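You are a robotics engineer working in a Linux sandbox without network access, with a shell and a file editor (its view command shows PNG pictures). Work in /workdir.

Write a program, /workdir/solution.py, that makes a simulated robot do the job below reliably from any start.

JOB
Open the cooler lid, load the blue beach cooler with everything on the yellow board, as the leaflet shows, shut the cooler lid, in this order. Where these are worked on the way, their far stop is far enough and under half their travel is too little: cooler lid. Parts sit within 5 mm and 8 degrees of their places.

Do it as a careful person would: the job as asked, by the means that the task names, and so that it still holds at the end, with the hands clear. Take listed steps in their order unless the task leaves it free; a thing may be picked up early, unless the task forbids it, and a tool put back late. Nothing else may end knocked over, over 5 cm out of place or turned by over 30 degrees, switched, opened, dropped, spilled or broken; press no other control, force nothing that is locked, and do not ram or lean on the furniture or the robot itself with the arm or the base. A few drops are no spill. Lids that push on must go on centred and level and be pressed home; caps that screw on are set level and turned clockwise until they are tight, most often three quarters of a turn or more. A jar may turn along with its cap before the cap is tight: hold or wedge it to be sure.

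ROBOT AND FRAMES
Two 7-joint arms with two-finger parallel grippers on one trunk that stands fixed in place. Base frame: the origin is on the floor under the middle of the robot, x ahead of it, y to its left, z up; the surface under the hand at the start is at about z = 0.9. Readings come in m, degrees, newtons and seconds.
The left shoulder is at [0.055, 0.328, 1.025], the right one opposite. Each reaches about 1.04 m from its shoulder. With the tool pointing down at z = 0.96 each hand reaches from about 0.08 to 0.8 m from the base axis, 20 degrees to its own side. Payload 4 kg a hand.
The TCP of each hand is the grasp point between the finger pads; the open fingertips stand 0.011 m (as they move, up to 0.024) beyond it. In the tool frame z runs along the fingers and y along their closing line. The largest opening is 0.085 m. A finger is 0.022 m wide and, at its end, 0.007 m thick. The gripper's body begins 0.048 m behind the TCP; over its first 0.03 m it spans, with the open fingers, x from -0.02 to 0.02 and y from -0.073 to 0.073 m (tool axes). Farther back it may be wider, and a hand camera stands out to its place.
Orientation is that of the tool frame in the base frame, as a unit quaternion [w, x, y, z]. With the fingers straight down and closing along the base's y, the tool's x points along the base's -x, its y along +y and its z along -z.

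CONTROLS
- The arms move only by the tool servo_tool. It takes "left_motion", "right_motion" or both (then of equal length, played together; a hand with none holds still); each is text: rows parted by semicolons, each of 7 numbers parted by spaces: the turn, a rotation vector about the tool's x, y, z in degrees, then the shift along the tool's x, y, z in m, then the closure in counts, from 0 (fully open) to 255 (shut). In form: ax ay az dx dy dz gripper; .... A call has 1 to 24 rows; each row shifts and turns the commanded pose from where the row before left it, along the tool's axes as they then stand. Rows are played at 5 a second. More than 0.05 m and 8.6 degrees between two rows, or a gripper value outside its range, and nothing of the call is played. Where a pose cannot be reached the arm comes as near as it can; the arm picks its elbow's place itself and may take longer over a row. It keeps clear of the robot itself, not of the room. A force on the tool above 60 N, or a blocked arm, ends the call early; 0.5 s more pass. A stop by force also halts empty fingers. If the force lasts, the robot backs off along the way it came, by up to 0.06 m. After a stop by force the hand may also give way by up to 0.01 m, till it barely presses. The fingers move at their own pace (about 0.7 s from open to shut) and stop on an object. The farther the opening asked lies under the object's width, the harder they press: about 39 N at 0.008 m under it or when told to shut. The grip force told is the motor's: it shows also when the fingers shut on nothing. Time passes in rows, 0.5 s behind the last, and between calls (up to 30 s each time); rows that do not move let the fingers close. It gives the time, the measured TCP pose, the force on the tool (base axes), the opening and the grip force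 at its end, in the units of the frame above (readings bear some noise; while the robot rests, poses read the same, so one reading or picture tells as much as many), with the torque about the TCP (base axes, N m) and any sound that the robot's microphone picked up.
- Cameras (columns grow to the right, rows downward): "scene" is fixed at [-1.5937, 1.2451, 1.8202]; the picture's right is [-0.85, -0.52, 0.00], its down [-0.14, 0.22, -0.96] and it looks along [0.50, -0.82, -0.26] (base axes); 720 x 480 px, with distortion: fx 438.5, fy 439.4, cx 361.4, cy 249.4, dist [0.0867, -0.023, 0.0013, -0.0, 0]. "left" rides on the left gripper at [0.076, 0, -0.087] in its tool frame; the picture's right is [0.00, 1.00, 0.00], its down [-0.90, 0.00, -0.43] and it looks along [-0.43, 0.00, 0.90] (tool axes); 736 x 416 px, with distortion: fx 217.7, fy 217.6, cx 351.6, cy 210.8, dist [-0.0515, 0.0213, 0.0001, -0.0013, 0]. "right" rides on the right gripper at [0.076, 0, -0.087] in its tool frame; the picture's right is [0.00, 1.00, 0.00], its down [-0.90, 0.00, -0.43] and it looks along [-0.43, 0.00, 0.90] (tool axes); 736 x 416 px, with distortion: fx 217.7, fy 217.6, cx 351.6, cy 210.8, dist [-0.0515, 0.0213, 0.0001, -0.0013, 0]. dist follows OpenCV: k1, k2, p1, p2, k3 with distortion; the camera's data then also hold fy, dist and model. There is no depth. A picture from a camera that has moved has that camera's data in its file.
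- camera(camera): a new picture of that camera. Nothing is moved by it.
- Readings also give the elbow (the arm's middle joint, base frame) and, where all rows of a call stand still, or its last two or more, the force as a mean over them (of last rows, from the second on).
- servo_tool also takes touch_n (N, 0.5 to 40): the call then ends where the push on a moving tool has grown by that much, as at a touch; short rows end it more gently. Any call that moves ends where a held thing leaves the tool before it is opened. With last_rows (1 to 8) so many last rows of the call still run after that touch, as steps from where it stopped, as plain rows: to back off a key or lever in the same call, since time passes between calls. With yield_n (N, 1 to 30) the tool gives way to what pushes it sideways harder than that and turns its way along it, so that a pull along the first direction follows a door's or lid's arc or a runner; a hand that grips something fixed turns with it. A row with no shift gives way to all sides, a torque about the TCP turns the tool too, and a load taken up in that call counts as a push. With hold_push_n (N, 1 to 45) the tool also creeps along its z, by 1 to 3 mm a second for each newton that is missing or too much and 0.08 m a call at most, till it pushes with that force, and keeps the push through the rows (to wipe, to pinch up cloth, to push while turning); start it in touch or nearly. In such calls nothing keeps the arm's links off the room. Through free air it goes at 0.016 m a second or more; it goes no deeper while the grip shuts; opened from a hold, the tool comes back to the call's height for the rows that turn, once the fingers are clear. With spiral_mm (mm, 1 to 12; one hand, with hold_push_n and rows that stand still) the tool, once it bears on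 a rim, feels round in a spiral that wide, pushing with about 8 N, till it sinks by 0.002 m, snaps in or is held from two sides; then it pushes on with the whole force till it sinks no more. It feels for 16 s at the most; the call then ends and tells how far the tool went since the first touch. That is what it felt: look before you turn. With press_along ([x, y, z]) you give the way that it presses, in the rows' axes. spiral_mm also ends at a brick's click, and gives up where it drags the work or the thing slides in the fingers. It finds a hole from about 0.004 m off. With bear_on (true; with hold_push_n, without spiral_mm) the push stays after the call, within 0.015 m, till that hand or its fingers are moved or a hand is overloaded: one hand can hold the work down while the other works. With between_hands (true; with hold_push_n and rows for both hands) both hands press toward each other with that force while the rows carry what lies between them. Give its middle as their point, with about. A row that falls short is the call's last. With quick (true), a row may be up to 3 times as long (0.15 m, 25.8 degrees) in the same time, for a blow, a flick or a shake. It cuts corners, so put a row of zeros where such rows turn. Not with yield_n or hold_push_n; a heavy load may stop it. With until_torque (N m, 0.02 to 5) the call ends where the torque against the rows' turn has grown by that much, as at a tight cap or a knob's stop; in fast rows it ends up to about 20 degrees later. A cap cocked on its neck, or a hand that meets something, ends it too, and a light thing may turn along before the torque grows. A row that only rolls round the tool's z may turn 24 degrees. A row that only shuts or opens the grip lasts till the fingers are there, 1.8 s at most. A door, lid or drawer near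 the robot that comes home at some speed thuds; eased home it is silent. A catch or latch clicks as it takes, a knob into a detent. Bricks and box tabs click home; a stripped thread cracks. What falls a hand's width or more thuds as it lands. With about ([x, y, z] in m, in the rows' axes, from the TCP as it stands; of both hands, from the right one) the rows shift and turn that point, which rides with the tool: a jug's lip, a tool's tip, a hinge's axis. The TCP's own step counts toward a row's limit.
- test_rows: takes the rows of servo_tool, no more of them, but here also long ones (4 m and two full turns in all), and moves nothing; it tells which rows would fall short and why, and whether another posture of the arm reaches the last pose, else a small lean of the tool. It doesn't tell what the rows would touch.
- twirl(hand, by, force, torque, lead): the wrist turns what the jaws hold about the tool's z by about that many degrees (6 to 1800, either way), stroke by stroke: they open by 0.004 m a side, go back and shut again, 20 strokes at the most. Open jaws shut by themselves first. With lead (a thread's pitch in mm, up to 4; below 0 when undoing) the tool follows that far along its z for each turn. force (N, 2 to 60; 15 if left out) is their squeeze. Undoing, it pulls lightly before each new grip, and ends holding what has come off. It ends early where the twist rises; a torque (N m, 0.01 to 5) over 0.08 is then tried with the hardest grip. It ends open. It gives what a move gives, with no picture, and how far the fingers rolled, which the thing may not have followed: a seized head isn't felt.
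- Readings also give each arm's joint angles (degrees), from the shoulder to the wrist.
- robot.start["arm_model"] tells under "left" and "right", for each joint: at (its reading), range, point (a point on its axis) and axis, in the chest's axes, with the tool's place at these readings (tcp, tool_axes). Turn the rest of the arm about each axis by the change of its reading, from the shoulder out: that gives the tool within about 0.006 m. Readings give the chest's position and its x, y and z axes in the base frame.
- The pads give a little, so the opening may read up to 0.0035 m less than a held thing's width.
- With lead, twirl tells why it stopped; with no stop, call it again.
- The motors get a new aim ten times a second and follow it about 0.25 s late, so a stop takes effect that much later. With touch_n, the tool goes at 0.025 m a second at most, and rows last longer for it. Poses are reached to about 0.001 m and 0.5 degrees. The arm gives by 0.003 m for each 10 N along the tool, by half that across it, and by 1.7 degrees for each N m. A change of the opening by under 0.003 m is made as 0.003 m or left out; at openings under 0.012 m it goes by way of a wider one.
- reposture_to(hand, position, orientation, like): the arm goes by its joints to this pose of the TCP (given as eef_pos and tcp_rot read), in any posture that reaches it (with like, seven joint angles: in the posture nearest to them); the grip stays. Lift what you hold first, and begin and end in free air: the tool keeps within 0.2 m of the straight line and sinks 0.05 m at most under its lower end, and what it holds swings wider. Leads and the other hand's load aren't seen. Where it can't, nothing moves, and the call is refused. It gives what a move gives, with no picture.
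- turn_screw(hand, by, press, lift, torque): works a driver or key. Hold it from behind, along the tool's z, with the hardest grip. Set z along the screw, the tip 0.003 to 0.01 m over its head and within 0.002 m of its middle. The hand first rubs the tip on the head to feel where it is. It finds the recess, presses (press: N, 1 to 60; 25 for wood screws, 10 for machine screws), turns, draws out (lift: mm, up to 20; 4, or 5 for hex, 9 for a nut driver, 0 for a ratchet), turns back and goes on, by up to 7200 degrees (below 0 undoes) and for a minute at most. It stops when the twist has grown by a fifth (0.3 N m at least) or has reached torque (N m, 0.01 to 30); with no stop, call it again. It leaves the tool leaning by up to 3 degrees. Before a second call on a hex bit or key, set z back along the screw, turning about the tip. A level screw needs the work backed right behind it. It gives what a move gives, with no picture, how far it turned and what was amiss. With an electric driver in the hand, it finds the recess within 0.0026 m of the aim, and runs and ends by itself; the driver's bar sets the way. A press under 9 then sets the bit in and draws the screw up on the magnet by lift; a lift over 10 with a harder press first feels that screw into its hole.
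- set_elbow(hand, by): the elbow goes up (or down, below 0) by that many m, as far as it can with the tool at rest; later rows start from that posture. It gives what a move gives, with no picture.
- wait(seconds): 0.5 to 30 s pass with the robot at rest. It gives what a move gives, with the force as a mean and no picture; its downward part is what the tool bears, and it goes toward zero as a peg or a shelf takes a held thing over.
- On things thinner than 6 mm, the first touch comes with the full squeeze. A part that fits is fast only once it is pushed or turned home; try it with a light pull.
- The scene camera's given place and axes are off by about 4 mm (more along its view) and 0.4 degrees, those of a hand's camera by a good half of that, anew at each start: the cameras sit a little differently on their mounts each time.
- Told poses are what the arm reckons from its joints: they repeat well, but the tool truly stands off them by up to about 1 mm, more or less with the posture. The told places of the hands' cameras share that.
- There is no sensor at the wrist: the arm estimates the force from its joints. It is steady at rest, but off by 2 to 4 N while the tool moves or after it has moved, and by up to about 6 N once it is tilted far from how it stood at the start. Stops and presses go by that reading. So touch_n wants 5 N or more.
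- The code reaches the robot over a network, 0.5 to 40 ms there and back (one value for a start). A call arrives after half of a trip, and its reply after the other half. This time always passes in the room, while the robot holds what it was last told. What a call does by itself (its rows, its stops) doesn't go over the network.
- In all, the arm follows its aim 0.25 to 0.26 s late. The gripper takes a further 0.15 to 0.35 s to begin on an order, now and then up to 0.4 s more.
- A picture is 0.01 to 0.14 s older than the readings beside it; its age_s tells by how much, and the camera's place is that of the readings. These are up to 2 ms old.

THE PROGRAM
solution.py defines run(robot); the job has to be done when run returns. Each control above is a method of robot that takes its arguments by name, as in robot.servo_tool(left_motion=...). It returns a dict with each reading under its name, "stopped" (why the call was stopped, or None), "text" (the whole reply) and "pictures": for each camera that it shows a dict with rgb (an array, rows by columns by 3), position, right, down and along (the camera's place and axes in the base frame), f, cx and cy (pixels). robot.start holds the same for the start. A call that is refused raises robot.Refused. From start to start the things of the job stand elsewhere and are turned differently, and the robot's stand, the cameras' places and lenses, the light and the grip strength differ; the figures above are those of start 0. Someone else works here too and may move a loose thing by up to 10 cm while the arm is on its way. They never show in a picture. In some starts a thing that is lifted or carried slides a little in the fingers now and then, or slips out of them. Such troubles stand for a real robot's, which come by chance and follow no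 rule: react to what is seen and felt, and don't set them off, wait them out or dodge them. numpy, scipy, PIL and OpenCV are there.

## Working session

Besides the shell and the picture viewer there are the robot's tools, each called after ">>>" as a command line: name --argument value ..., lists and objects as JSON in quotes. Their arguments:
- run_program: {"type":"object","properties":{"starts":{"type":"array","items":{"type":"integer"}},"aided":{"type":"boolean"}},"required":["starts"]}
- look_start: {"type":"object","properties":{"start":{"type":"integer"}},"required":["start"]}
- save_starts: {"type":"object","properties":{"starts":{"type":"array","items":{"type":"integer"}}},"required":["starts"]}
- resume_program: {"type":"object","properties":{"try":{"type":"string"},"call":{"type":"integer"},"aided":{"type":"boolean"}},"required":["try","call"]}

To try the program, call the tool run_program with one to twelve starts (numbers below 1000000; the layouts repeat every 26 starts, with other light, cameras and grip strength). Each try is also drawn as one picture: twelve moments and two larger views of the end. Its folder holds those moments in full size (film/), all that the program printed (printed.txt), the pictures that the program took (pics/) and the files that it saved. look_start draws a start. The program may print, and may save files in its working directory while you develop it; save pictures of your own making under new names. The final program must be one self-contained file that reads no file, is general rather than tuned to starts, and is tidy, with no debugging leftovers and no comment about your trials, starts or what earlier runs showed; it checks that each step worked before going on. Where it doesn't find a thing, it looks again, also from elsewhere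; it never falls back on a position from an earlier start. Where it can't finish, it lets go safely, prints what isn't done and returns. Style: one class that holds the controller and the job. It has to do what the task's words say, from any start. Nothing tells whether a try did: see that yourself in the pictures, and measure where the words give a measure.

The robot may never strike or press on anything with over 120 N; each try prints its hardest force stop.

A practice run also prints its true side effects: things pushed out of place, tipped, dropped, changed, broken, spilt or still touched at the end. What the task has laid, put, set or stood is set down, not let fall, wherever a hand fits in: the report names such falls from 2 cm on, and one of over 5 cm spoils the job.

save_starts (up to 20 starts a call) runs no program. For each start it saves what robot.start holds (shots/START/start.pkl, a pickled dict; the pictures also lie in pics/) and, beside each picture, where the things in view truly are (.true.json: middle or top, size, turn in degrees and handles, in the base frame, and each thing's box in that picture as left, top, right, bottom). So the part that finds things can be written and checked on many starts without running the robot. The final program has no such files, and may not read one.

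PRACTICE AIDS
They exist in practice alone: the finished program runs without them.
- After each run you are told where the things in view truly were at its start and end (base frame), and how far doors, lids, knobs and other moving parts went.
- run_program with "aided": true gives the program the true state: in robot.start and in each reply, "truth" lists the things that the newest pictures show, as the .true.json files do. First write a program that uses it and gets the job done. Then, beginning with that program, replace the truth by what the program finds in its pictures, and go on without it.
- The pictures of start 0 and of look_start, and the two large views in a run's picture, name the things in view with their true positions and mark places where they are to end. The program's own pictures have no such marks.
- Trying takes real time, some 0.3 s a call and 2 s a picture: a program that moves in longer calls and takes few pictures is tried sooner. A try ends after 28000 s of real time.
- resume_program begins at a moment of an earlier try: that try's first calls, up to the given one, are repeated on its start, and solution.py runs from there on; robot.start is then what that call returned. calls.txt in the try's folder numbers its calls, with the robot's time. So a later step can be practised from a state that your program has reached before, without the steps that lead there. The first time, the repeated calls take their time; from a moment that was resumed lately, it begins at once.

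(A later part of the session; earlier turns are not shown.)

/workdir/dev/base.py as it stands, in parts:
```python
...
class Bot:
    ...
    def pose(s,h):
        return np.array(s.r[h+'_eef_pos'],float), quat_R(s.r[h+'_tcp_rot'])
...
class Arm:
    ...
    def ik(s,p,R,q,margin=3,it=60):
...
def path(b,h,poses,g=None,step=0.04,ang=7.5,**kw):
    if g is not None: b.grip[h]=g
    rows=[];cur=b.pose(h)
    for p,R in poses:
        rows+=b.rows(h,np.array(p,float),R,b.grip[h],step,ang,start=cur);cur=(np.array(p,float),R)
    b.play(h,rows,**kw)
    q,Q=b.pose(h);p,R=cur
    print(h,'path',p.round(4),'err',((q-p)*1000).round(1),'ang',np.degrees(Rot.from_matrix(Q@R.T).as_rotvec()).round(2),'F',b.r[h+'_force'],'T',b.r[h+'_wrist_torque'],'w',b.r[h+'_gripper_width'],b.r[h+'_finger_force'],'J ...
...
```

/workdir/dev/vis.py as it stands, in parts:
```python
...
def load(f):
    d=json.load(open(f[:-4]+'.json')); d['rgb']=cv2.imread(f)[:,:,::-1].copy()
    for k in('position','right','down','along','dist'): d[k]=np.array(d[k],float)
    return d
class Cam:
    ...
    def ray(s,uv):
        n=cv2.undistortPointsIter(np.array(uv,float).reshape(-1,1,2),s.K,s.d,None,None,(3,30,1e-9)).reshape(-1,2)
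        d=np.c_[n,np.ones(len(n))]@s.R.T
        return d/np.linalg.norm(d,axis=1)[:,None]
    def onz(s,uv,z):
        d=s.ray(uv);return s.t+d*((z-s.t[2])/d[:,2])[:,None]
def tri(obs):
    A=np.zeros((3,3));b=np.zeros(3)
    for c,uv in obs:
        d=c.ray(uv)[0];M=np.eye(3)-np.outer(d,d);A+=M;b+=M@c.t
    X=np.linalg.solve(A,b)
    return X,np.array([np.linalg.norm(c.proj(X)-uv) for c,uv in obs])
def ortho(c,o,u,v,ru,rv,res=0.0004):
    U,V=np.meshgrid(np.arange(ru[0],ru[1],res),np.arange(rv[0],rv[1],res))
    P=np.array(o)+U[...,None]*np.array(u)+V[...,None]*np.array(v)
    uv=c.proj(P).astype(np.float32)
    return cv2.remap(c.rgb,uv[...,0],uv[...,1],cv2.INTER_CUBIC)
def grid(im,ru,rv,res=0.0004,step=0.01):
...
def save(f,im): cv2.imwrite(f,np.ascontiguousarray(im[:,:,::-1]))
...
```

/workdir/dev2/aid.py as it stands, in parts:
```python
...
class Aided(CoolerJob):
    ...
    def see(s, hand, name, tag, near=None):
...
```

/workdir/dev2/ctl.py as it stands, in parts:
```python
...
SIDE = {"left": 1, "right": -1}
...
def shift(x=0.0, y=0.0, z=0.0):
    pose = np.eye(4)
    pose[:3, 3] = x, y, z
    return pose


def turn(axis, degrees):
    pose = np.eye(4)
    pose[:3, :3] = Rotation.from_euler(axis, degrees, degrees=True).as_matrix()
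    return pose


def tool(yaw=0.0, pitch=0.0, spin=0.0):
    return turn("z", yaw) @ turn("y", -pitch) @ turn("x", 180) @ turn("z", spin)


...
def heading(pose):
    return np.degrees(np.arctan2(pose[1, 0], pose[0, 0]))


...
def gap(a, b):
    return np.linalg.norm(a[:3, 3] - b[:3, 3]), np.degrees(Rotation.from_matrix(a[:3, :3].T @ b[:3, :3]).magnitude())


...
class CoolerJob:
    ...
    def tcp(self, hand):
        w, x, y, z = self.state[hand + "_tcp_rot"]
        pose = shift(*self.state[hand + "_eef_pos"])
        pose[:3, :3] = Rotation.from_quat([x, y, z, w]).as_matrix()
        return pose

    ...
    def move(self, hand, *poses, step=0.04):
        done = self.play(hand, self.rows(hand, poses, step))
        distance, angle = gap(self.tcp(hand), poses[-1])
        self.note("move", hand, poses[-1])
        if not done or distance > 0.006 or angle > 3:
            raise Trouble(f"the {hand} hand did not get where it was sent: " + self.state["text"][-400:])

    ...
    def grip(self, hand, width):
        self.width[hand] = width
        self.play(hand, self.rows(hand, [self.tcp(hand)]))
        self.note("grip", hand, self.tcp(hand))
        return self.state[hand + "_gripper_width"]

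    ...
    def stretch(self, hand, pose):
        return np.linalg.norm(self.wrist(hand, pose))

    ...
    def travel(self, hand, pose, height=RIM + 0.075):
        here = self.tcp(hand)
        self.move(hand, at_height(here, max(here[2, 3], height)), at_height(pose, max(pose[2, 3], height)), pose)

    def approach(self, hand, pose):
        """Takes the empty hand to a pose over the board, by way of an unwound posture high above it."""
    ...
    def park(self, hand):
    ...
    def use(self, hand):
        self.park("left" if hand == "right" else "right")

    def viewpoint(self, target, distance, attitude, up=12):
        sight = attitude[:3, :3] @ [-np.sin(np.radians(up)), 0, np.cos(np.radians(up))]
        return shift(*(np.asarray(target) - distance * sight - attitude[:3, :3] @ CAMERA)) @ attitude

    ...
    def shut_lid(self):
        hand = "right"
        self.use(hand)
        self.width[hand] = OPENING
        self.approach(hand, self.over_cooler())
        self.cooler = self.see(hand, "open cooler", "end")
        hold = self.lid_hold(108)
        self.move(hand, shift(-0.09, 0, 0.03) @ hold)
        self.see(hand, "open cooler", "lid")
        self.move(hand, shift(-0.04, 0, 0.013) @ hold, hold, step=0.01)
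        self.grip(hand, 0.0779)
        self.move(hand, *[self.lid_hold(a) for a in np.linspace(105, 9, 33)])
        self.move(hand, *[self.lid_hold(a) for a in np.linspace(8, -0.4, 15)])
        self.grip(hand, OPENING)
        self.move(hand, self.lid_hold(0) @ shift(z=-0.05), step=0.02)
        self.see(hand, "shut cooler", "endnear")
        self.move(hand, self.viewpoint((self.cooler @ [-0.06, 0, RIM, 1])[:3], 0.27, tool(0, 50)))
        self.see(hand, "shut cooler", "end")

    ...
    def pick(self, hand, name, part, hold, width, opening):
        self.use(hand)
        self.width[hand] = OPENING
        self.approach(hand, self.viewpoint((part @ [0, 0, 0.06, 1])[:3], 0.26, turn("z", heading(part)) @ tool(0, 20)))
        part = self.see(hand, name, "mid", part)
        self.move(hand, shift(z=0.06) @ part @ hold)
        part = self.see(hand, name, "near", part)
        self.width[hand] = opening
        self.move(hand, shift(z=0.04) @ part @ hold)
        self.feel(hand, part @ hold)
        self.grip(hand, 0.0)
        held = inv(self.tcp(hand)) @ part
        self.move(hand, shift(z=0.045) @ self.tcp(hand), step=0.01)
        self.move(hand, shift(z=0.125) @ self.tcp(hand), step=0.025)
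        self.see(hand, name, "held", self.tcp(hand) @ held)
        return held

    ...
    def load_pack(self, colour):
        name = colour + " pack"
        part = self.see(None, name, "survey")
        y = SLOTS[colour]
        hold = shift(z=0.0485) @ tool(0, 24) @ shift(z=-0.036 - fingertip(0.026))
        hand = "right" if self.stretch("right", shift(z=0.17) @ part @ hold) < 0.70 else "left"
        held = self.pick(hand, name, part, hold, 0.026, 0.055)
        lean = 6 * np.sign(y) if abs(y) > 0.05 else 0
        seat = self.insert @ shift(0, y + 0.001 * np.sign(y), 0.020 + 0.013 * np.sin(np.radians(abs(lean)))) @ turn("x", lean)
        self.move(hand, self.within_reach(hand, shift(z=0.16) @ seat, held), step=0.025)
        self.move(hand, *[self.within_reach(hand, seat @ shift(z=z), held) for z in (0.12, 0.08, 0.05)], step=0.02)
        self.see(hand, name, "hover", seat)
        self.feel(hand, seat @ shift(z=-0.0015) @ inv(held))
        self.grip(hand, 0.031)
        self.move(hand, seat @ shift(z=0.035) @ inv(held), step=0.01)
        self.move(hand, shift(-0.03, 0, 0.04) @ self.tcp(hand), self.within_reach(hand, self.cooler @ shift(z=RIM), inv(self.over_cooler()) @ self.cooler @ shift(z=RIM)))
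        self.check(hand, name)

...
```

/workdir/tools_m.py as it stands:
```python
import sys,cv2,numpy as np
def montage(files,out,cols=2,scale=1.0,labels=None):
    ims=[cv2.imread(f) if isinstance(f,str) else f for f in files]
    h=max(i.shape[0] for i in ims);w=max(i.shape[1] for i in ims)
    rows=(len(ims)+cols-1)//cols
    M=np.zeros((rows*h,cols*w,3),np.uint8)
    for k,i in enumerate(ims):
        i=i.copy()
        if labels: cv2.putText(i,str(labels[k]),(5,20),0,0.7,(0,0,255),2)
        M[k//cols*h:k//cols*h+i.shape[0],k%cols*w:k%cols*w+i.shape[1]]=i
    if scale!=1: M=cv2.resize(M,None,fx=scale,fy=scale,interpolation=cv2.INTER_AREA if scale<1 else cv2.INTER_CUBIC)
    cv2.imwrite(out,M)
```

>>> run_program --starts '[1]' --aided true

```text
start 1: the program ran to its end; ended at 226 s after 136 calls; force stops 0; side effects: none; picture: runs/010_start1/film.png
truly, at the start (base frame, m): cooler lid middle [0.603, -0.205, 1.078], turned to -0.0 degrees (shut 0.0, open 108.0); cooler insert middle [0.337, -0.118, 0.973], turned -90.0 degrees; warming stone middle [0.337, 0.062, 0.965], turned -90.0 degrees; warming stone middle [0.336, -0.298, 0.965], turned -90.0 degrees; yellow tortilla pack middle [0.336, -0.373, 0.965], turned -90.0 degrees; blue tortilla pack middle [0.338, 0.217, 0.965], turned -90.0 degrees; red tortilla pack middle [0.336, -0.453, 0.965], turned -90.0 degrees; green tortilla pack middle [0.338, 0.137, 0.965], turned -90.0 degrees; dial thermometer middle [0.426, -0.515, 0.928], turned -116.0 degrees; table marker middle [0.368, 0.264, 0.918], turned 95.0 degrees; cooler handle middle [0.507, -0.205, 1.0], turned to 112.0 degrees (shut 112.0, open 0.0); dial middle [0.54, 0.34, 0.948], turned to 0.0 degrees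 (shut 0.0, open 355.0); kitchen timer middle [0.54, 0.34, 0.917], turned -100.0 degrees; beach cooler middle [0.605, -0.205, 0.982], turned -90.0 degrees; yellow parts board middle [0.337, -0.118, 0.922], turned -90.0 degrees; press lever middle [0.659, -0.459, 0.939], turned to 183.0 degrees (shut 0.0, open 183.0)
truly, at the end (base frame, m): cooler lid middle [0.756, -0.207, 1.166], turned to 108.0 degrees (shut 0.0, open 108.0); cooler insert middle [0.604, -0.207, 0.979], turned -90.0 degrees; warming stone middle [0.604, -0.098, 0.991], turned -90.0 degrees; warming stone middle [0.605, -0.317, 0.991], turned -90.0 degrees; yellow tortilla pack middle [0.604, -0.128, 0.991], turned -90.0 degrees; blue tortilla pack middle [0.603, -0.173, 0.991], turned -90.0 degrees; red tortilla pack middle [0.336, -0.453, 0.965], turned -90.0 degrees; green tortilla pack middle [0.338, 0.137, 0.965], turned -90.0 degrees; dial thermometer middle [0.426, -0.517, 0.928], turned -116.0 degrees; table marker middle [0.368, 0.264, 0.918], turned 95.0 degrees; cooler handle middle [0.506, -0.206, 1.0], turned to 112.0 degrees (shut 112.0, open 0.0); beach cooler middle [0.604, -0.206, 0.982], turned -90.0 degrees; yellow parts board middle [0.337, -0.118, 0.922], turned -90.0 degrees; press lever middle [0.659, -0.459, 0.939], turned to 183.0 degrees (shut 0.0, open 183.0); tortilla middle [0.565, 0.1, 0.906], its own corners [[0.618, 0.055, 0.906], [0.61, 0.153, 0.906], [0.511, 0.145, 0.906], [0.52, 0.046, 0.906]], 100% lying open; white plate middle [0.565, 0.1, 0.91], turned -90.0 degrees
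truly, parts that move: cooler lid turns from 0 (shut) to 108 (open) degrees: -0 at the start, -0 to 108 on the way, 108 at the end; cooler handle turns from 112 (shut) to 0 (open) degrees: 112 at the start, 112 to 112 on the way, 112 at the end; dial turns from 0 (shut) to 355 (open) degrees: 0 at the start, 0 to 0 on the way, 0 at the end; press lever turns from 0 (shut) to 183 (open) degrees: 183 at the start, 183 to 183 on the way, 183 at the end; middle drawer slides from 0 (shut) to 380 (open) mm: 0 at the start, 0 to 0 on the way, 0 at the end; left drawer slides from 0 (shut) to 380 (open) mm: 0 at the start, 0 to 0 on the way, 0 at the end
FAIL 226.0 ose)
    ~~~~~~~~~~~^^^^^^^^^^^^
  File "solution.py", line 137, in travel
    self.move(hand, at_height(here, max(here[2, 3], height)), at_height(pose, max(pose[2, 3], height)), pose)
    ~~~~~~~~~^^^^^^^^^^^^^^^^^^^^^^^^^^^^^^^^^^^^^^^^^^^^^^^^^^^^^^^^^^^^^^^^^^^^^^^^^^^^^^^^^^^^^^^^^^^^^^^^
  File "solution.py", line 101, in move
    raise Trouble(f"the {hand} hand did not get where it was sent: " + self.state["text"][-400:])
<run_path>.Trouble: the right hand did not get where it was sent: , 88.0, 8.8, 95.1, -29.2]
right_elbow: [-0.0891, -0.3729, 1.4162]
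right hand out of reach, approached as far as the arm can: row 8 (row 8: the arm would meet the other arm; short by 0.039 m and 3.0 degrees)
right joints allow a turn about the tool's z of: [220.0, 0.0]
chest position: [0.0, 0.0001, 1.0248]
chest axes: [[1.0, 0.0, 0.0], [0.0, 1.0, 0.0], [0.0, 0.0, 1.0]]
head pan, tilt: [-12.7, 43.3]
```

```bash
cd /workdir; ls runs/010_start1; grep -v "see " runs/010_start1/log.txt | cut -c1-175 | sed -n '1,8p;88,130p'
```

```text
calls.txt
film
film.png
log.txt
pics
printed.txt
shots.pkl
solution.py
   2.4 move l [0.34 0.36 1.28] e [-0.4  0.  -0.3] F [1.3, -0.1, -0.9] w 0.0851 0.0 J [-119   -5 -100   61   -6  118 -163] 
  11.5 repo l [0.3  0.52 1.3 ] e [0.  0.4 0.1] F [1.5, -0.4, 0.2] w 0.0851 0.0 J [-19 -11  16  72   1  99   6] 
  13.0 move r [ 0.36 -0.28  1.26] e [ 0.  -0.1  1.2] F [1.7, -0.8, -0.2] w 0.0851 0.1 J [118 -18  77  66  20 117 148] 
  21.5 repo r [ 0.36 -0.28  1.26] e [ 0.1 -0.4  0.1] F [0.1, -0.4, 0.0] w 0.0851 0.0 J [ -5 -13 -12  81   0  92  -8] 
  22.6 move r [ 0.36 -0.28  1.26] e [ 0.2  0.1 -0.1] F [0.0, -0.6, -0.3] w 0.0851 0.0 J [ -5 -13 -12  81   0  92  -8] 
  23.9 move r [ 0.36 -0.2   1.27] e [-0.4 -0.1  0.1] F [0.8, 0.7, 0.8] w 0.0851 0.1 J [ -6 -28 -26  97   4  66 -22] 
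  25.0 move r [ 0.397 -0.205  1.164] e [ 0.2 -0.   0.3] F [1.4, 0.0, 1.2] w 0.0851 0.0 J [-11 -28 -32 120   6  37 -28] 
  25.9 move r [ 0.442 -0.205  1.114] e [-0.2  1.  -0.4] F [1.5, -0.2, 1.5] w 0.0851 0.0 J [-23 -22 -43 127  12  21 -33] 
 203.9 feel l [0.314 0.217 1.015] e [0.1 0.  0. ] F [1.8, 0.9, 0.3] w 0.0552 0.0 J [-16 -22 -37 130  -6  45 -18] 
 205.7 grip l [0.314 0.217 1.015] e [0. 0. 0.] F [1.3, 1.0, 1.0] w 0.026 29.6 J [-16 -22 -37 130  -6  45 -18] 
 207.2 move l [0.314 0.217 1.06 ] e [-0.8  0.3  0.1] F [0.8, 0.1, -2.4] w 0.026 29.4 J [-14 -24 -32 123  -6  55 -16] 
 208.7 move l [0.313 0.217 1.185] e [ 0.9 -1.1 -0.4] F [0.7, 0.4, -2.2] w 0.026 29.5 J [-13 -24 -27 100  -5  78 -14] 
 213.3 move l [ 0.554 -0.171  1.191] e [-1.6 -1.7 -2. ] F [0.8, 0.5, -1.4] w 0.026 29.7 J [ 49  47 -48  29  73  95 -62] 
 215.1 move l [ 0.575 -0.171  1.089] e [0.7 0.3 0.9] F [0.8, 1.2, -0.7] w 0.026 29.7 J [ 42  54 -54  29  68  94 -62] 
 217.8 feel l [ 0.58  -0.171  1.039] e [-1.3 -1.5  0.1] F [-0.1, -2.6, 1.6] w 0.026 29.2 J [ 39  56 -54  34  65  90 -65] 
 218.9 grip l [ 0.579 -0.17   1.039] e [0. 0. 0.] F [0.9, -0.8, 1.8] w 0.0316 0.2 J [ 39  56 -54  34  65  90 -65] 
 220.2 move l [ 0.58  -0.171  1.076] e [-0.9  0.   0.2] F [0.8, 1.2, 0.8] w 0.0316 0.0 J [ 43  56 -52  24  65  95 -59] 
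 221.7 move l [ 0.518 -0.206  1.159] e [ 0.6 -0.6  0.3] F [2.8, 0.7, 1.3] w 0.0316 0.1 J [ 53  50 -48  27  74  97 -66] 
 223.2 grip l [ 0.518 -0.206  1.159] e [0. 0. 0.] F [2.2, 1.2, 1.2] w 0.0851 0.0 J [ 53  50 -49  28  73  96 -66] 
 226.0 move r [ 0.284 -0.136  1.22 ] e [   5.4 -155.    32. ] F [1.1, -1.9, 0.3] w 0.0848 0.0 J [ 14 -22  -5  88   9  95 -29]  right hand out of reach, approached as far as th
```

```bash
cd /workdir; python - <<'E'
s=open('dev2/ctl.py').read()
s=s.replace('''        here = self.tcp(hand)
        hub = shift(0.36''','''        self.use(hand)
        here = self.tcp(hand)
        hub = shift(0.36''')
s=s.replace('''        here = self.tcp(hand)
        if gap(here, pose)[1] > 100:
            self.travel(hand, shift(*(pose[:3, 3] - here[:3, 3])) @ here, 1.24) if False else None
''','')
s=s.replace('''        self.move(hand, shift(z=0.125) @ self.tcp(hand), step=0.025)
''','''        here = self.tcp(hand)
        aside = here[1, 3] - self.cooler[1, 3]
        self.move(hand, shift(z=0.075) @ here, shift(0, np.clip(aside, -0.25, 0.25) - aside, 0.13) @ here, step=0.025)
''')
s=s.replace('''        hand = "right" if self.stretch("right", shift(z=0.17) @ part @ hold) < 0.70 else "left"
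''','''        ends = shift(z=0.12) @ part @ hold, self.insert @ shift(0, y, 0.06) @ hold
        hand = min(SIDE, key=lambda h: max(self.stretch(h, pose) for pose in ends) + 0.02 * SIDE[h] * (1 if y < 0 else 0))
''')
s=s.replace('''        self.approach(hand, self.viewpoint((part @ [0, 0, 0.06, 1])[:3], 0.26, turn("z", heading(part)) @ tool(0, 20)))''',
'''        azimuth = np.degrees(np.arctan2(part[1, 3] - 0.33 * SIDE[hand], 0.6))
        self.approach(hand, self.viewpoint((part @ [0, 0, 0.06, 1])[:3], 0.27, turn("x", 0.4 * azimuth) @ tool(0, 20)))''')
open('dev2/ctl.py','w').write(s)
E
cat dev2/ctl.py dev2/aid.py > solution.py
```

```text
(no output)
```

>>> run_program --starts '[1]' --aided true

```text
start 1: the program ran to its end; ended at 301 s after 201 calls; force stops 0; side effects: none; picture: runs/011_start1/film.png
truly, at the start (base frame, m): cooler lid middle [0.603, -0.205, 1.078], turned to -0.0 degrees (shut 0.0, open 108.0); cooler insert middle [0.337, -0.118, 0.973], turned -90.0 degrees; warming stone middle [0.337, 0.062, 0.965], turned -90.0 degrees; warming stone middle [0.336, -0.298, 0.965], turned -90.0 degrees; yellow tortilla pack middle [0.336, -0.373, 0.965], turned -90.0 degrees; blue tortilla pack middle [0.338, 0.217, 0.965], turned -90.0 degrees; red tortilla pack middle [0.336, -0.453, 0.965], turned -90.0 degrees; green tortilla pack middle [0.338, 0.137, 0.965], turned -90.0 degrees; dial thermometer middle [0.426, -0.515, 0.928], turned -116.0 degrees; table marker middle [0.368, 0.264, 0.918], turned 95.0 degrees; cooler handle middle [0.507, -0.205, 1.0], turned to 112.0 degrees (shut 112.0, open 0.0); dial middle [0.54, 0.34, 0.948], turned to 0.0 degrees (shut 0.0, open 355.0); kitchen timer middle [0.54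, 0.34, 0.917], turned -100.0 degrees; beach cooler middle [0.605, -0.205, 0.982], turned -90.0 degrees; yellow parts board middle [0.337, -0.118, 0.922], turned -90.0 degrees; press lever middle [0.659, -0.459, 0.939], turned to 183.0 degrees (shut 0.0, open 183.0)
truly, at the end (base frame, m): cooler lid middle [0.758, -0.205, 1.166], turned to 108.0 degrees (shut 0.0, open 108.0); cooler insert middle [0.606, -0.206, 0.979], turned -90.0 degrees; warming stone middle [0.606, -0.097, 0.991], turned -90.0 degrees; warming stone middle [0.606, -0.317, 0.991], turned -90.0 degrees; yellow tortilla pack middle [0.605, -0.127, 0.991], turned -90.0 degrees; blue tortilla pack middle [0.606, -0.171, 0.991], turned -90.0 degrees; red tortilla pack middle [0.606, -0.241, 0.991], turned -90.0 degrees; green tortilla pack middle [0.606, -0.285, 0.991], turned -90.0 degrees; dial thermometer middle [0.414, -0.042, 0.928], turned -68.0 degrees; table marker middle [0.368, 0.264, 0.918], turned 95.0 degrees; yellow parts board middle [0.337, -0.118, 0.922], turned -90.0 degrees; cooler handle middle [0.509, -0.204, 1.0], turned to 112.0 degrees (shut 112.0, open 0.0); beach cooler middle [0.606, -0.205, 0.982], turned -90.0 degrees; middle drawer middle [0.369, -0.318, 0.754], slid to 0.0 (shut 0.0, open 0.38); tortilla middle [0.565, 0.1, 0.906], its own corners [[0.618, 0.055, 0.906], [0.61, 0.153, 0.906], [0.511, 0.145, 0.906], [0.52, 0.046, 0.906]], 100% lying open; white plate middle [0.565, 0.1, 0.91], turned -90.0 degrees
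truly, parts that move: cooler lid turns from 0 (shut) to 108 (open) degrees: -0 at the start, -0 to 108 on the way, 108 at the end; cooler handle turns from 112 (shut) to 0 (open) degrees: 112 at the start, 112 to 112 on the way, 112 at the end; dial turns from 0 (shut) to 355 (open) degrees: 0 at the start, 0 to 0 on the way, 0 at the end; press lever turns from 0 (shut) to 183 (open) degrees: 183 at the start, 183 to 183 on the way, 183 at the end; middle drawer slides from 0 (shut) to 380 (open) mm: 0 at the start, 0 to 0 on the way, 0 at the end; left drawer slides from 0 (shut) to 380 (open) mm: 0 at the start, 0 to 0 on the way, 0 at the end; right drawer slides from 0 (shut) to 380 (open) mm: 0 at the start, 0 to 0 on the way, 0 at the end
FAIL 300.6 e", j.state["time_s"])
         ~~~~~^^
  File "solution.py", line 389, in run
    self.load_pin("thermometer", -1)
    ~~~~~~~~~~~~~^^^^^^^^^^^^^^^^^^^
  File "solution.py", line 353, in load_pin
    self.move(hand, shift(z=0.02) @ part @ hold)
    ~~~~~~~~~^^^^^^^^^^^^^^^^^^^^^^^^^^^^^^^^^^^
  File "solution.py", line 101, in move
    raise Trouble(f"the {hand} hand did not get where it was sent: " + self.state["text"][-400:])
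<run_path>.Trouble: the right hand did not get where it was sent: -83.3, 56.3, 172.4]
right_elbow: [0.2402, -0.455, 1.384]
right hand out of reach, approached as far as the arm can: row 2 (row 2: joint 4 at its end (1 is at the shoulder); short by 0.004 m and 3.0 degrees)
right joints allow a turn about the tool's z of: [340.0, 0.0]
chest position: [0.0, 0.0001, 1.0248]
chest axes: [[1.0, 0.0, 0.0], [0.0, 1.0, 0.0], [0.0, 0.0, 1.0]]
head pan, tilt: [-12.7, 43.3]
```

```bash
cd /workdir; tail -32 runs/011_start1/log.txt | cut -c1-160; python - <<'E'
import pickle,glob
from tools_m import *
S=pickle.load(open('runs/011_start1/shots.pkl','rb'));F=sorted(f for f in glob.glob('runs/011_start1/pics/*.png') if '000_' not in f)
print(len(S),len(F))
montage(F[-8:],'v/a.png',2,1,[s['tag'] for s in S[-8:]])
E
```

```text
 265.7 move r [ 0.581 -0.242  1.076] e [-0.1  0.3  0.5] F [2.0, 0.6, 1.0] w 0.0316 0.0 J [ 12  14  -1  90   6  53 -15] 
 267.0 move r [ 0.541 -0.205  1.175] e [-0.4  0.5  0.5] F [2.3, -0.3, 1.9] w 0.0311 0.1 J [ 17   8  -3  80  10  69 -22] 
 268.3 grip r [ 0.541 -0.205  1.175] e [0. 0. 0.] F [1.3, 0.5, 1.1] w 0.0851 0.1 J [ 17   8  -3  80  10  69 -22] 
       see open cooler after red pack [([0.606, -0.205, 0.982], -90.0, 0)]
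       see insert seated [([0.606, -0.206, 0.979], -90.0, 0)]
 270.8 move r [ 0.307 -0.388  1.208] e [ 0.5 -1.   0.3] F [0.0, -0.7, -0.3] w 0.0851 0.0 J [  6 -19  14  93   2  91   9] 
       see thermometer far [([0.427, -0.513, 0.928], -116.0, 90)]
 272.7 move r [ 0.368 -0.482  1.09 ] e [-0.4 -0.4  0.5] F [0.5, -0.5, 1.8] w 0.0851 0.0 J [  3 -10  20 110  11  62  16] 
       see thermometer mid [([0.427, -0.513, 0.928], -116.0, 90)]
 274.2 move r [ 0.433 -0.456  1.076] e [ 0.7  0.5 -0.3] F [2.1, -0.4, 0.6] w 0.0851 0.0 J [  7   9  11  95  21  76 -28] 
 275.1 move r [ 0.433 -0.486  1.002] e [-0.5 -0.8  0. ] F [1.4, -0.1, 0.8] w 0.0851 0.1 J [  3  13  12 104  22  61 -28] 
       see thermometer near [([0.427, -0.513, 0.928], -116.0, 90)]
 276.6 grip r [ 0.433 -0.487  1.003] e [0. 0. 0.] F [0.9, -1.5, 1.4] w 0.0171 0.2 J [  4  13  12 104  22  61 -28] 
 277.4 move r [ 0.433 -0.496  0.977] e [ 0.3  0.1 -0.1] F [1.9, -0.8, -0.8] w 0.0171 0.1 J [  3  15  13 107  23  56 -29] 
 279.2 feel r [ 0.433 -0.509  0.945] e [ 0.4 -0.3 -0.4] F [0.4, 0.2, 1.1] w 0.0171 0.0 J [  0  18  13 110  23  50 -28] 
 280.4 grip r [ 0.434 -0.51   0.944] e [0. 0. 0.] F [0.6, -0.2, 1.4] w 0.0059 28.5 J [  0  18  13 110  23  50 -28] 
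 281.9 move r [ 0.433 -0.494  0.982] e [0.  0.4 0.1] F [2.6, 0.0, -1.8] w 0.0059 28.5 J [  2  15  13 107  22  57 -28] 
 283.2 move r [ 0.433 -0.446  1.102] e [-0.8  0.7  0.6] F [1.6, -0.7, 0.3] w 0.0059 28.4 J [  8   8  10  91  21  80 -28] 
       see thermometer held [([0.425, -0.449, 1.086], -118.0, 90)]
 287.3 move r [ 0.337 -0.058  1.097] e [-1.1 -0.4 -0.9] F [1.1, 0.0, 0.3] w 0.0059 28.5 J [ 30  11 -19  85   4  84  42] 
 288.4 move r [ 0.337 -0.061  0.976] e [ 1.1 -0.3 -0.3] F [1.6, 0.5, 0.4] w 0.0059 28.2 J [ 22  12 -18 108  -5  54  52] 
       see thermometer lay [([0.339, -0.067, 0.958], 0.0, 90)]
 290.9 feel r [ 0.337 -0.061  0.946] e [0.3 0.1 0.8] F [2.5, -0.1, 2.2] w 0.0059 28.8 J [ 26  14 -15 112  -5  48  53] 
 292.2 grip r [ 0.337 -0.061  0.947] e [0. 0. 0.] F [2.4, -0.2, 2.5] w 0.03 0.0 J [ 26  14 -15 112  -5  48  53] 
 293.3 move r [ 0.337 -0.061  0.996] e [-0.8 -0.4 -0.2] F [2.4, 1.0, 0.2] w 0.03 0.0 J [ 25  10 -15 106  -5  58  52] 
 294.4 move r [ 0.337 -0.061  1.106] e [ 0.2 -0.2 -0.1] F [0.6, -0.5, -0.8] w 0.03 0.1 J [ 24   6 -15  90  -6  78  51] 
 296.6 move r [ 0.337 -0.168  1.044] e [ 0.3  0.7 -1.2] F [2.6, -0.7, 1.5] w 0.0851 0.1 J [ 14   0  17 119 -38  69 110] 
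       see thermometer laid mid [([0.339, -0.065, 0.928], 0.0, 90)]
 298.1 move r [ 0.339 -0.124  1.042] e [ 0.9 -0.4  0.4] F [0.1, 0.6, 5.5] w 0.0851 0.0 J [  1  18  21 131 -66  86 152] 
 299.0 move r [ 0.339 -0.124  0.967] e [-1.4 -0.1  0.4] F [1.5, 1.8, 3.0] w 0.0851 0.1 J [ -1  31  21 136 -70  83 170] 
       see thermometer laid near [([0.361, -0.059, 0.928], -28.0, 90)]
 300.6 move r [ 0.342 -0.095  0.955] e [ -1.9 -17.3   7.3] F [-0.9, 0.3, 2.8] w 0.0479 0.0 J [-33  32 -23 145 -83  56 172]  right hand out of reach, approached 
53 53
```

View /workdir/v/a.png

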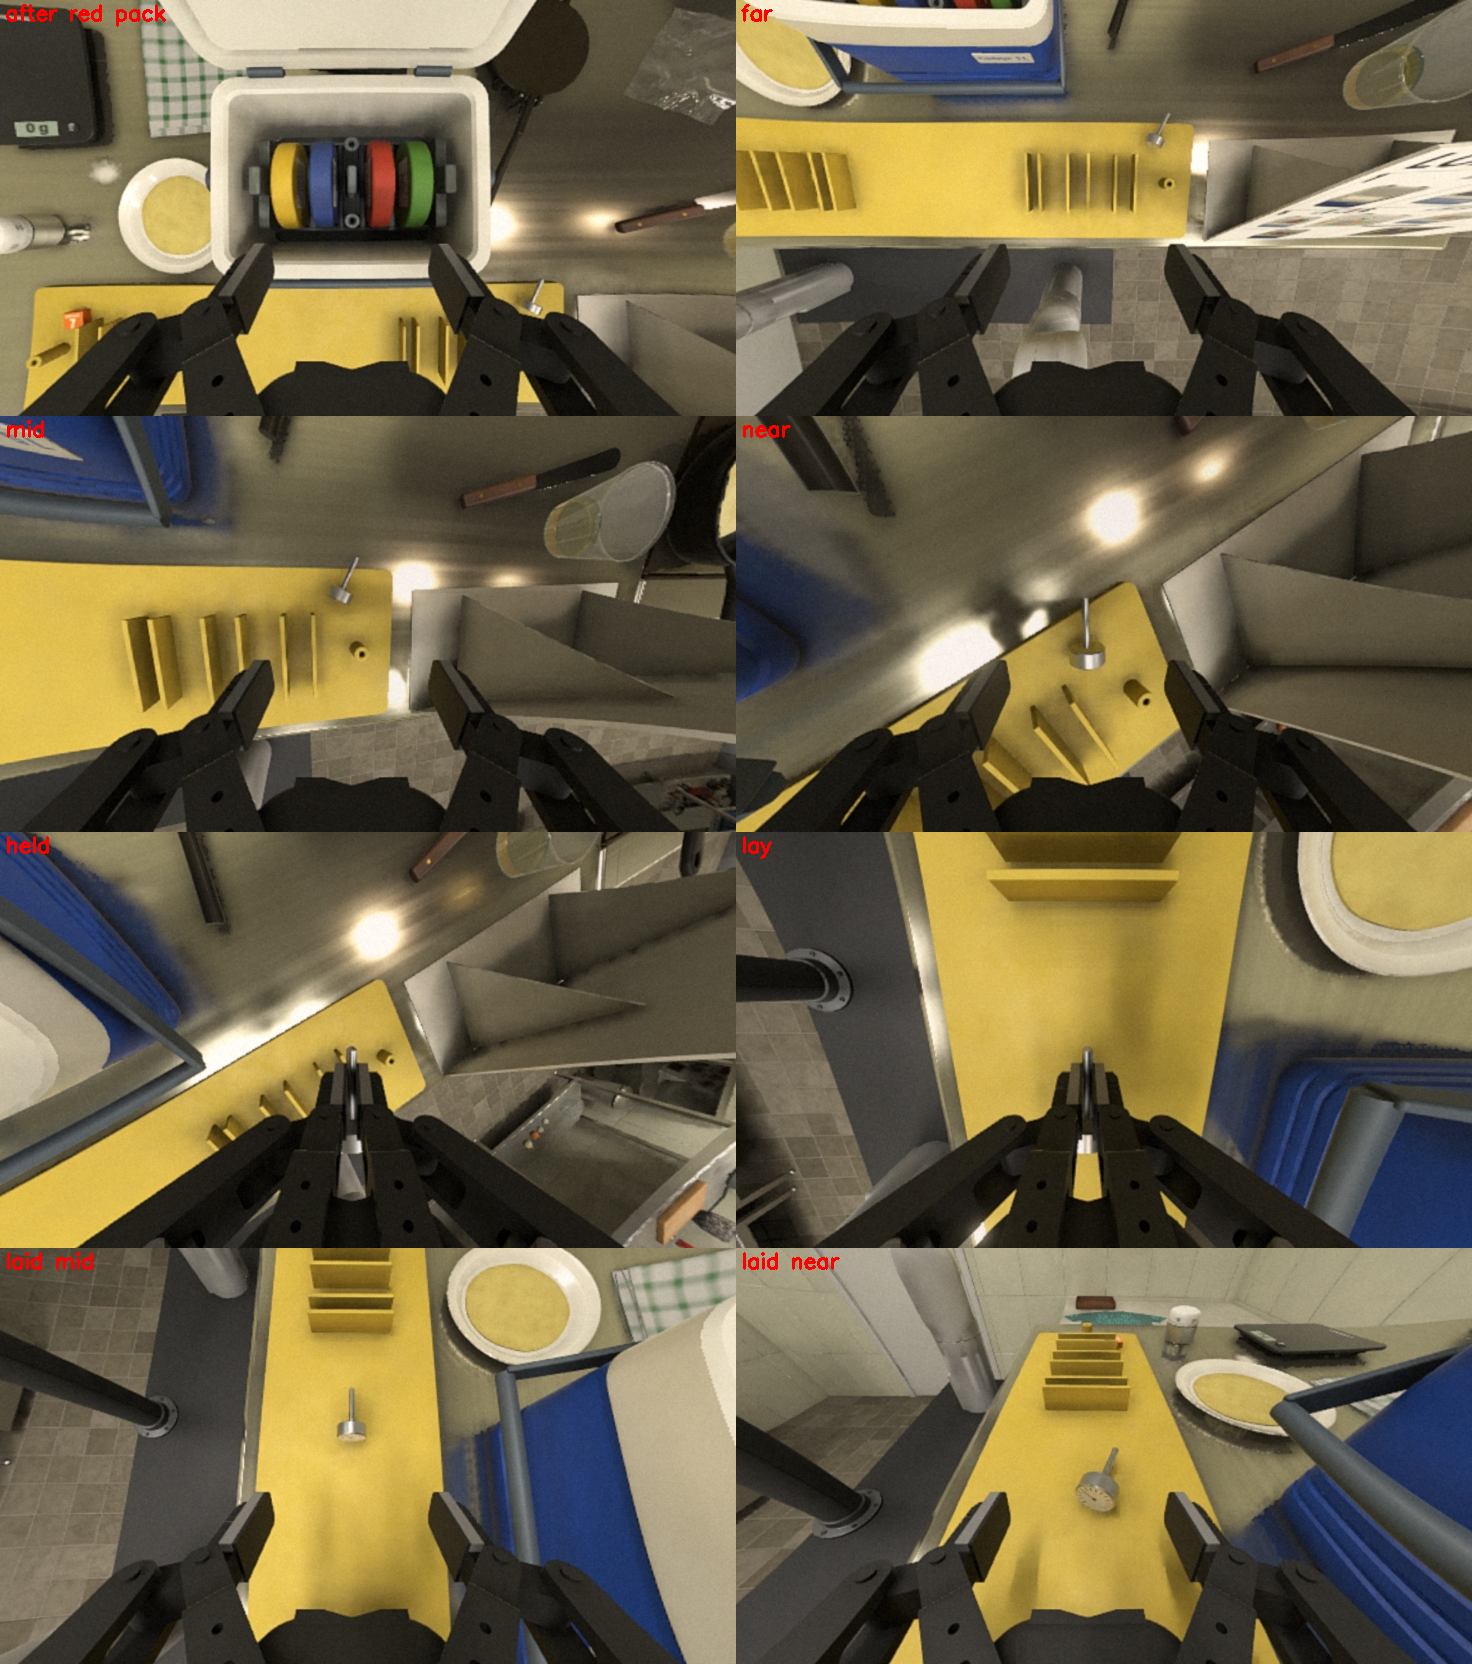

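```bash
cd /workdir; cat > dev2/kin.py <<'E'
import sys;sys.path[:0]=['dev','dev2']
from base import Arm
from ctl import *
import pickle
s=pickle.load(open('shots/1/start.pkl','rb'))
A={h:Arm(s['arm_model'][h],np.array([0,0,1.0247])) for h in SIDE}
def sweep(h,P,seed):
    a=A[h];out=[]
    for j3 in(-80,-60,-40,-20,0,20,40,60,80):
        a.lim[2]=[j3-3.01,j3+3.01];a.lim[6]=[-400,400];a.lim[4]=[-400,400]
        q=np.array(seed,float);q[2]=j3;q[0]-=j3*0.7
        q,e=a.ik(P[:3,3],P[:3,:3],q,it=150)
        if e<1e-3: out.append(q.round().astype(int))
    return out
if __name__=='__main__':
  for bx,by,cx,cy in((.34,-.19,.605,-.255),(.43,-.18,.705,-.255),(.335,.02,.605,-.055)):
    print('layout',bx,by)
    for yaw in(80,95):
        P=shift(bx+0.02,by+0.08,0.93)@tool(yaw,68)@shift(z=-0.04)
        print(' pick',yaw,*[q[[0,1,2,3,6]] for q in sweep('right',P,[0,30,0,135,-70,80,170])[1::2]])
    for t in(0.048,-0.048):
        P=shift(cx+t,cy,1.09)@tool(0,22,180)@shift(z=-0.02)
        print(' ins',t,*[q[[0,1,2,3,6]] for q in sweep('right',P,[0,30,0,60,0,80,170])[0::2]])
E
python dev2/kin.py
```

```text
layout 0.34 -0.19
 pick 80 [-63  53 -60 140 155] [-37  36 -20 140 171] [ -7  35  20 142 177]
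 pick 95 [-57  56 -60 125 128] [-32  39 -20 126 157] [ -3  38  20 127 169]
 ins 0.048 [-27  42 -80  69 138] [-14  27 -40  70 155] [  9  23   0  71 170] [ 33  25  40  72 185] [ 49  37  80  72 203]
 ins -0.048 [-40  27 -80  87 138] [-20  13 -40  87 157] [ 11  10   0  89 167] [ 44  10  40  90 176] [ 68  20  80  90 194]
layout 0.43 -0.18
 pick 80 [-54  56 -60 125 138] [-30  39 -20 125 159] [ -1  38  20 127 164] [ 25  52  60 127 167]
 pick 95 [-49  61 -60 109 118] [-26  44 -20 110 146] [  1  43  20 111 158]
 ins 0.048 [-13  53 -80  42 150] [ -6  43 -40  43 160] [  7  39   0  44 172] [ 22  41  40  45 185] [ 31  50  80  45 196]
 ins -0.048 [-26  42 -80  68 139] [-14  28 -40  69 155] [  9  23   0  70 170] [ 33  26  40  71 185] [ 48  38  80  71 203]
layout 0.335 0.02
 pick 80 [-16  53 -60 140 219] [ 10  36 -20 140 183] [ 40  35  20 141 169]
 pick 95 [-21  56 -60 126 166] [  4  39 -20 126 164] [ 33  38  20 127 161] [ 58  51  60 128 155]
 ins 0.048 [  5  50 -80  52 125] [ 13  38 -40  52 135] [ 30  33   0  53 149] [ 48  36  40  54 163] [ 59  47  80  55 178]
 ins -0.048 [ -1  40 -80  72 112] [ 12  26 -40  72 127] [ 36  21   0  73 141] [ 61  23  40  74 155] [ 78  36  80  75 175]
```

```bash
cd /workdir; cat > dev2/m1.py <<'E'
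import sys;sys.path[:0]=['dev','.']
from vis import *
F=sorted(f for f in glob.glob('runs/011_start1/pics/*.png') if '000_' not in f)[-8:]
far,mid,near,held=[Cam(load(f)) for f in F[1:5]]
o=lambda u,v,k:(u-736*(k%2),v-416*(k//2))
def T(name,*obs): X,e=tri(obs);print(name,X,e.round(1))
T('base back left',(far,o(1208,142,1)),(mid,o(413,591,2)),(near,o(1163,586,3)),(held,o(404,990,4)))
T('base front left',(far,o(1205,239,1)),(mid,o(410,708,2)),(held,o(444,1074,4)))
T('strut foot',(far,o(1253,145,1)),(mid,o(462,596,2)),(near,o(1224,554,3)),(held,o(450,964,4)))
T('strut top',(mid,o(673,697,2)),(held,o(645,1005,4)))
T('socket top',(far,o(1169,183,1)),(mid,o(362,652,2)),(near,o(1145,700,3)),(held,o(389,1059,4)))
print(far.onz([o(1205,239,1),o(1454,131,1),o(1445,248,1)],0.903))
# left edge of the sloped sheet, in the plane y = const
for c,uv in((mid,o(735,716,2)),(mid,o(600,707,2)),(held,o(735,1058,4)),(held,o(600,1066,4)),(far,o(1470,140,1))):
    d=c.ray(uv)[0];print(c.t+d*(-0.612-c.t[1])/d[1])
ims=[grid(ortho(c,[0.337,-0.118,0.944],[0,-1,0],[-1,0,0],(0.14,0.47),(-0.12,0.12),0.0005),(0.14,0.47),(-0.12,0.12),0.0005) for c in(far,mid)]
save('v/a.png',np.hstack(ims))
E
python dev2/m1.py
```

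```text
base back left [ 0.4104 -0.6068  0.9096] [0.3 2.  3.7 3.9]
base front left [ 0.2274 -0.6191  0.9077] [0.6 1.8 0.9]
strut foot [ 0.4057 -0.6907  0.9123] [0.8 1.4 2.1 1.9]
strut top [ 0.3462 -0.6992  1.108 ] [1.7 1.1]
socket top [ 0.3379 -0.5273  0.9411] [0.4 0.2 1.4 1.5]
[[ 0.2251 -0.6229  0.903 ]
 [ 0.426  -1.032   0.903 ]
 [ 0.21   -1.0884  0.903 ]]
[ 0.3719 -0.612   1.1491]
[ 0.3558 -0.612   1.12  ]
[ 0.3705 -0.612   1.1627]
[ 0.3462 -0.612   1.122 ]
[ 0.375  -0.612   1.1756]
```

View /workdir/v/a.png

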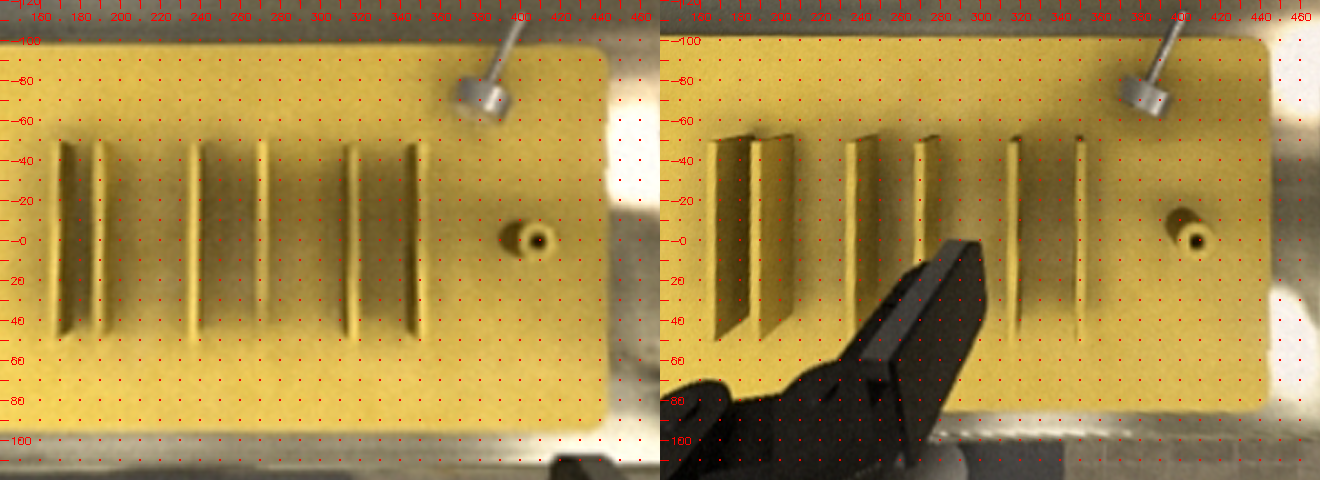

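```bash
cd /workdir; cat dev2/ctl.py dev2/aid.py > solution.py; cat >> solution.py <<'E'
def run(robot):
    j=Aided(robot)
    j.park("left"); j.approach("right", shift(0.36, -0.28, 1.26) @ tool(0, 20))
    j.move("right", shift(0.42,-0.12,1.22)@tool(90,80))
    j.move("left", shift(0.42,0.10,1.22)@tool(0,0))
    j.grip("left",0.026); j.see("right","board","a") if 0 else robot.camera(camera="right")
    print(j.tcp("left").round(4).tolist())
    j.move("left", shift(0.42,0.10,1.22)@tool(90,0)); robot.camera(camera="right")
    print(j.tcp("left").round(4).tolist(), j.state["left_gripper_width"])
    r=robot.test_rows(right_motion="0 0 0 0 0 0.1 0; 0 0 0 0 0 0.5 0"); print({k:v for k,v in r.items() if k not in('pictures','truth')})
E
```

```text
(no output)
```

>>> run_program --starts '[1]' --aided true

```text
start 1: the program ran to its end; ended at 35 s after 12 calls; force stops 0; side effects: none; picture: runs/012_start1/film.png
truly, at the start (base frame, m): cooler lid middle [0.603, -0.205, 1.078], turned to -0.0 degrees (shut 0.0, open 108.0); cooler insert middle [0.337, -0.118, 0.973], turned -90.0 degrees; warming stone middle [0.337, 0.062, 0.965], turned -90.0 degrees; warming stone middle [0.336, -0.298, 0.965], turned -90.0 degrees; yellow tortilla pack middle [0.336, -0.373, 0.965], turned -90.0 degrees; blue tortilla pack middle [0.338, 0.217, 0.965], turned -90.0 degrees; red tortilla pack middle [0.336, -0.453, 0.965], turned -90.0 degrees; green tortilla pack middle [0.338, 0.137, 0.965], turned -90.0 degrees; dial thermometer middle [0.426, -0.515, 0.928], turned -116.0 degrees; table marker middle [0.368, 0.264, 0.918], turned 95.0 degrees; cooler handle middle [0.507, -0.205, 1.0], turned to 112.0 degrees (shut 112.0, open 0.0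); dial middle [0.54, 0.34, 0.948], turned to 0.0 degrees (shut 0.0, open 355.0); kitchen timer middle [0.54, 0.34, 0.917], turned -100.0 degrees; beach cooler middle [0.605, -0.205, 0.982], turned -90.0 degrees; yellow parts board middle [0.337, -0.118, 0.922], turned -90.0 degrees; press lever middle [0.659, -0.459, 0.939], turned to 183.0 degrees (shut 0.0, open 183.0)
truly, at the end (base frame, m): cooler lid middle [0.603, -0.205, 1.078], turned to -0.0 degrees (shut 0.0, open 108.0); cooler insert middle [0.337, -0.118, 0.973], turned -90.0 degrees; warming stone middle [0.337, 0.062, 0.965], turned -90.0 degrees; warming stone middle [0.336, -0.298, 0.965], turned -90.0 degrees; yellow tortilla pack middle [0.336, -0.373, 0.965], turned -90.0 degrees; blue tortilla pack middle [0.338, 0.217, 0.965], turned -90.0 degrees; red tortilla pack middle [0.336, -0.453, 0.965], turned -90.0 degrees; green tortilla pack middle [0.338, 0.137, 0.965], turned -90.0 degrees; dial thermometer middle [0.426, -0.515, 0.928], turned -116.0 degrees; table marker middle [0.368, 0.264, 0.918], turned 95.0 degrees; cooler handle middle [0.507, -0.205, 1.0], turned to 112.0 degrees (shut 112.0, open 0.0); yellow parts board middle [0.337, -0.118, 0.922], turned -90.0 degrees; beach cooler middle [0.605, -0.205, 0.982], turned -90.0 degrees; tortilla middle [0.565, 0.1, 0.906], its own corners [[0.618, 0.055, 0.906], [0.61, 0.153, 0.906], [0.511, 0.145, 0.906], [0.52, 0.046, 0.906]], 100% lying open; white plate middle [0.565, 0.1, 0.91], turned -90.0 degrees; dial middle [0.54, 0.34, 0.948], turned to 0.0 degrees (shut 0.0, open 355.0)
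truly, parts that move: cooler lid turns from 0 (shut) to 108 (open) degrees: -0 at the start, -0 to -0 on the way, -0 at the end; cooler handle turns from 112 (shut) to 0 (open) degrees: 112 at the start, 112 to 112 on the way, 112 at the end; dial turns from 0 (shut) to 355 (open) degrees: 0 at the start, 0 to 0 on the way, 0 at the end; press lever turns from 0 (shut) to 183 (open) degrees: 183 at the start, 183 to 183 on the way, 183 at the end; middle drawer slides from 0 (shut) to 380 (open) mm: 0 at the start, 0 to 0 on the way, 0 at the end
[[1.0, -0.006, 0.004, 0.4195], [-0.006, -1.0, -0.002, 0.0995], [0.004, 0.002, -1.0, 1.2196], [0.0, 0.0, 0.0, 1.0]]
[[-0.0028, 1.0, 0.0, 0.4193], [1.0, 0.0028, 0.0, 0.1003], [0.0, 0.0, -1.0, 1.2199], [0.0, 0.0, 0.0, 1.0]] 0.026
{'stopped': None, 'text': 'right hand would fall short: row 2 (row 2: the arm would meet the other arm; short by 0.205 m and 0.0 degrees; no clear posture reaches the last pose from here; it does with the tool turned by [11.0, 2.0, 10.0] degrees about the base axes)', 'right hand would fall short': 'row 2 (row 2: the arm would meet the other arm; short by 0.205 m and 0.0 degrees; no clear posture reaches the last pose from here; it does with the tool turned by [11.0, 2.0, 10.0] degrees about the base axes)'}
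```

```bash
cd /workdir; cat > dev2/m2.py <<'E'
import sys;sys.path[:0]=['dev','.']
from vis import *
F=sorted(f for f in glob.glob('runs/012_start1/pics/*.png') if '000_' not in f)
ims=[]
for f in F:
    c=Cam(load(f))
    im=ortho(c,[0.4194,0.10,1.2198],[1,0,0],[0,0,-1],(-0.09,0.13),(-0.2,0.04),0.00033)
    im=(255*(im/255.)**0.55).astype(np.uint8)
    ims.append(grid(im,(-0.09,0.13),(-0.2,0.04),0.00033))
save('v/a.png',np.hstack(ims))
E
python dev2/m2.py
```

```text
(no output)
```

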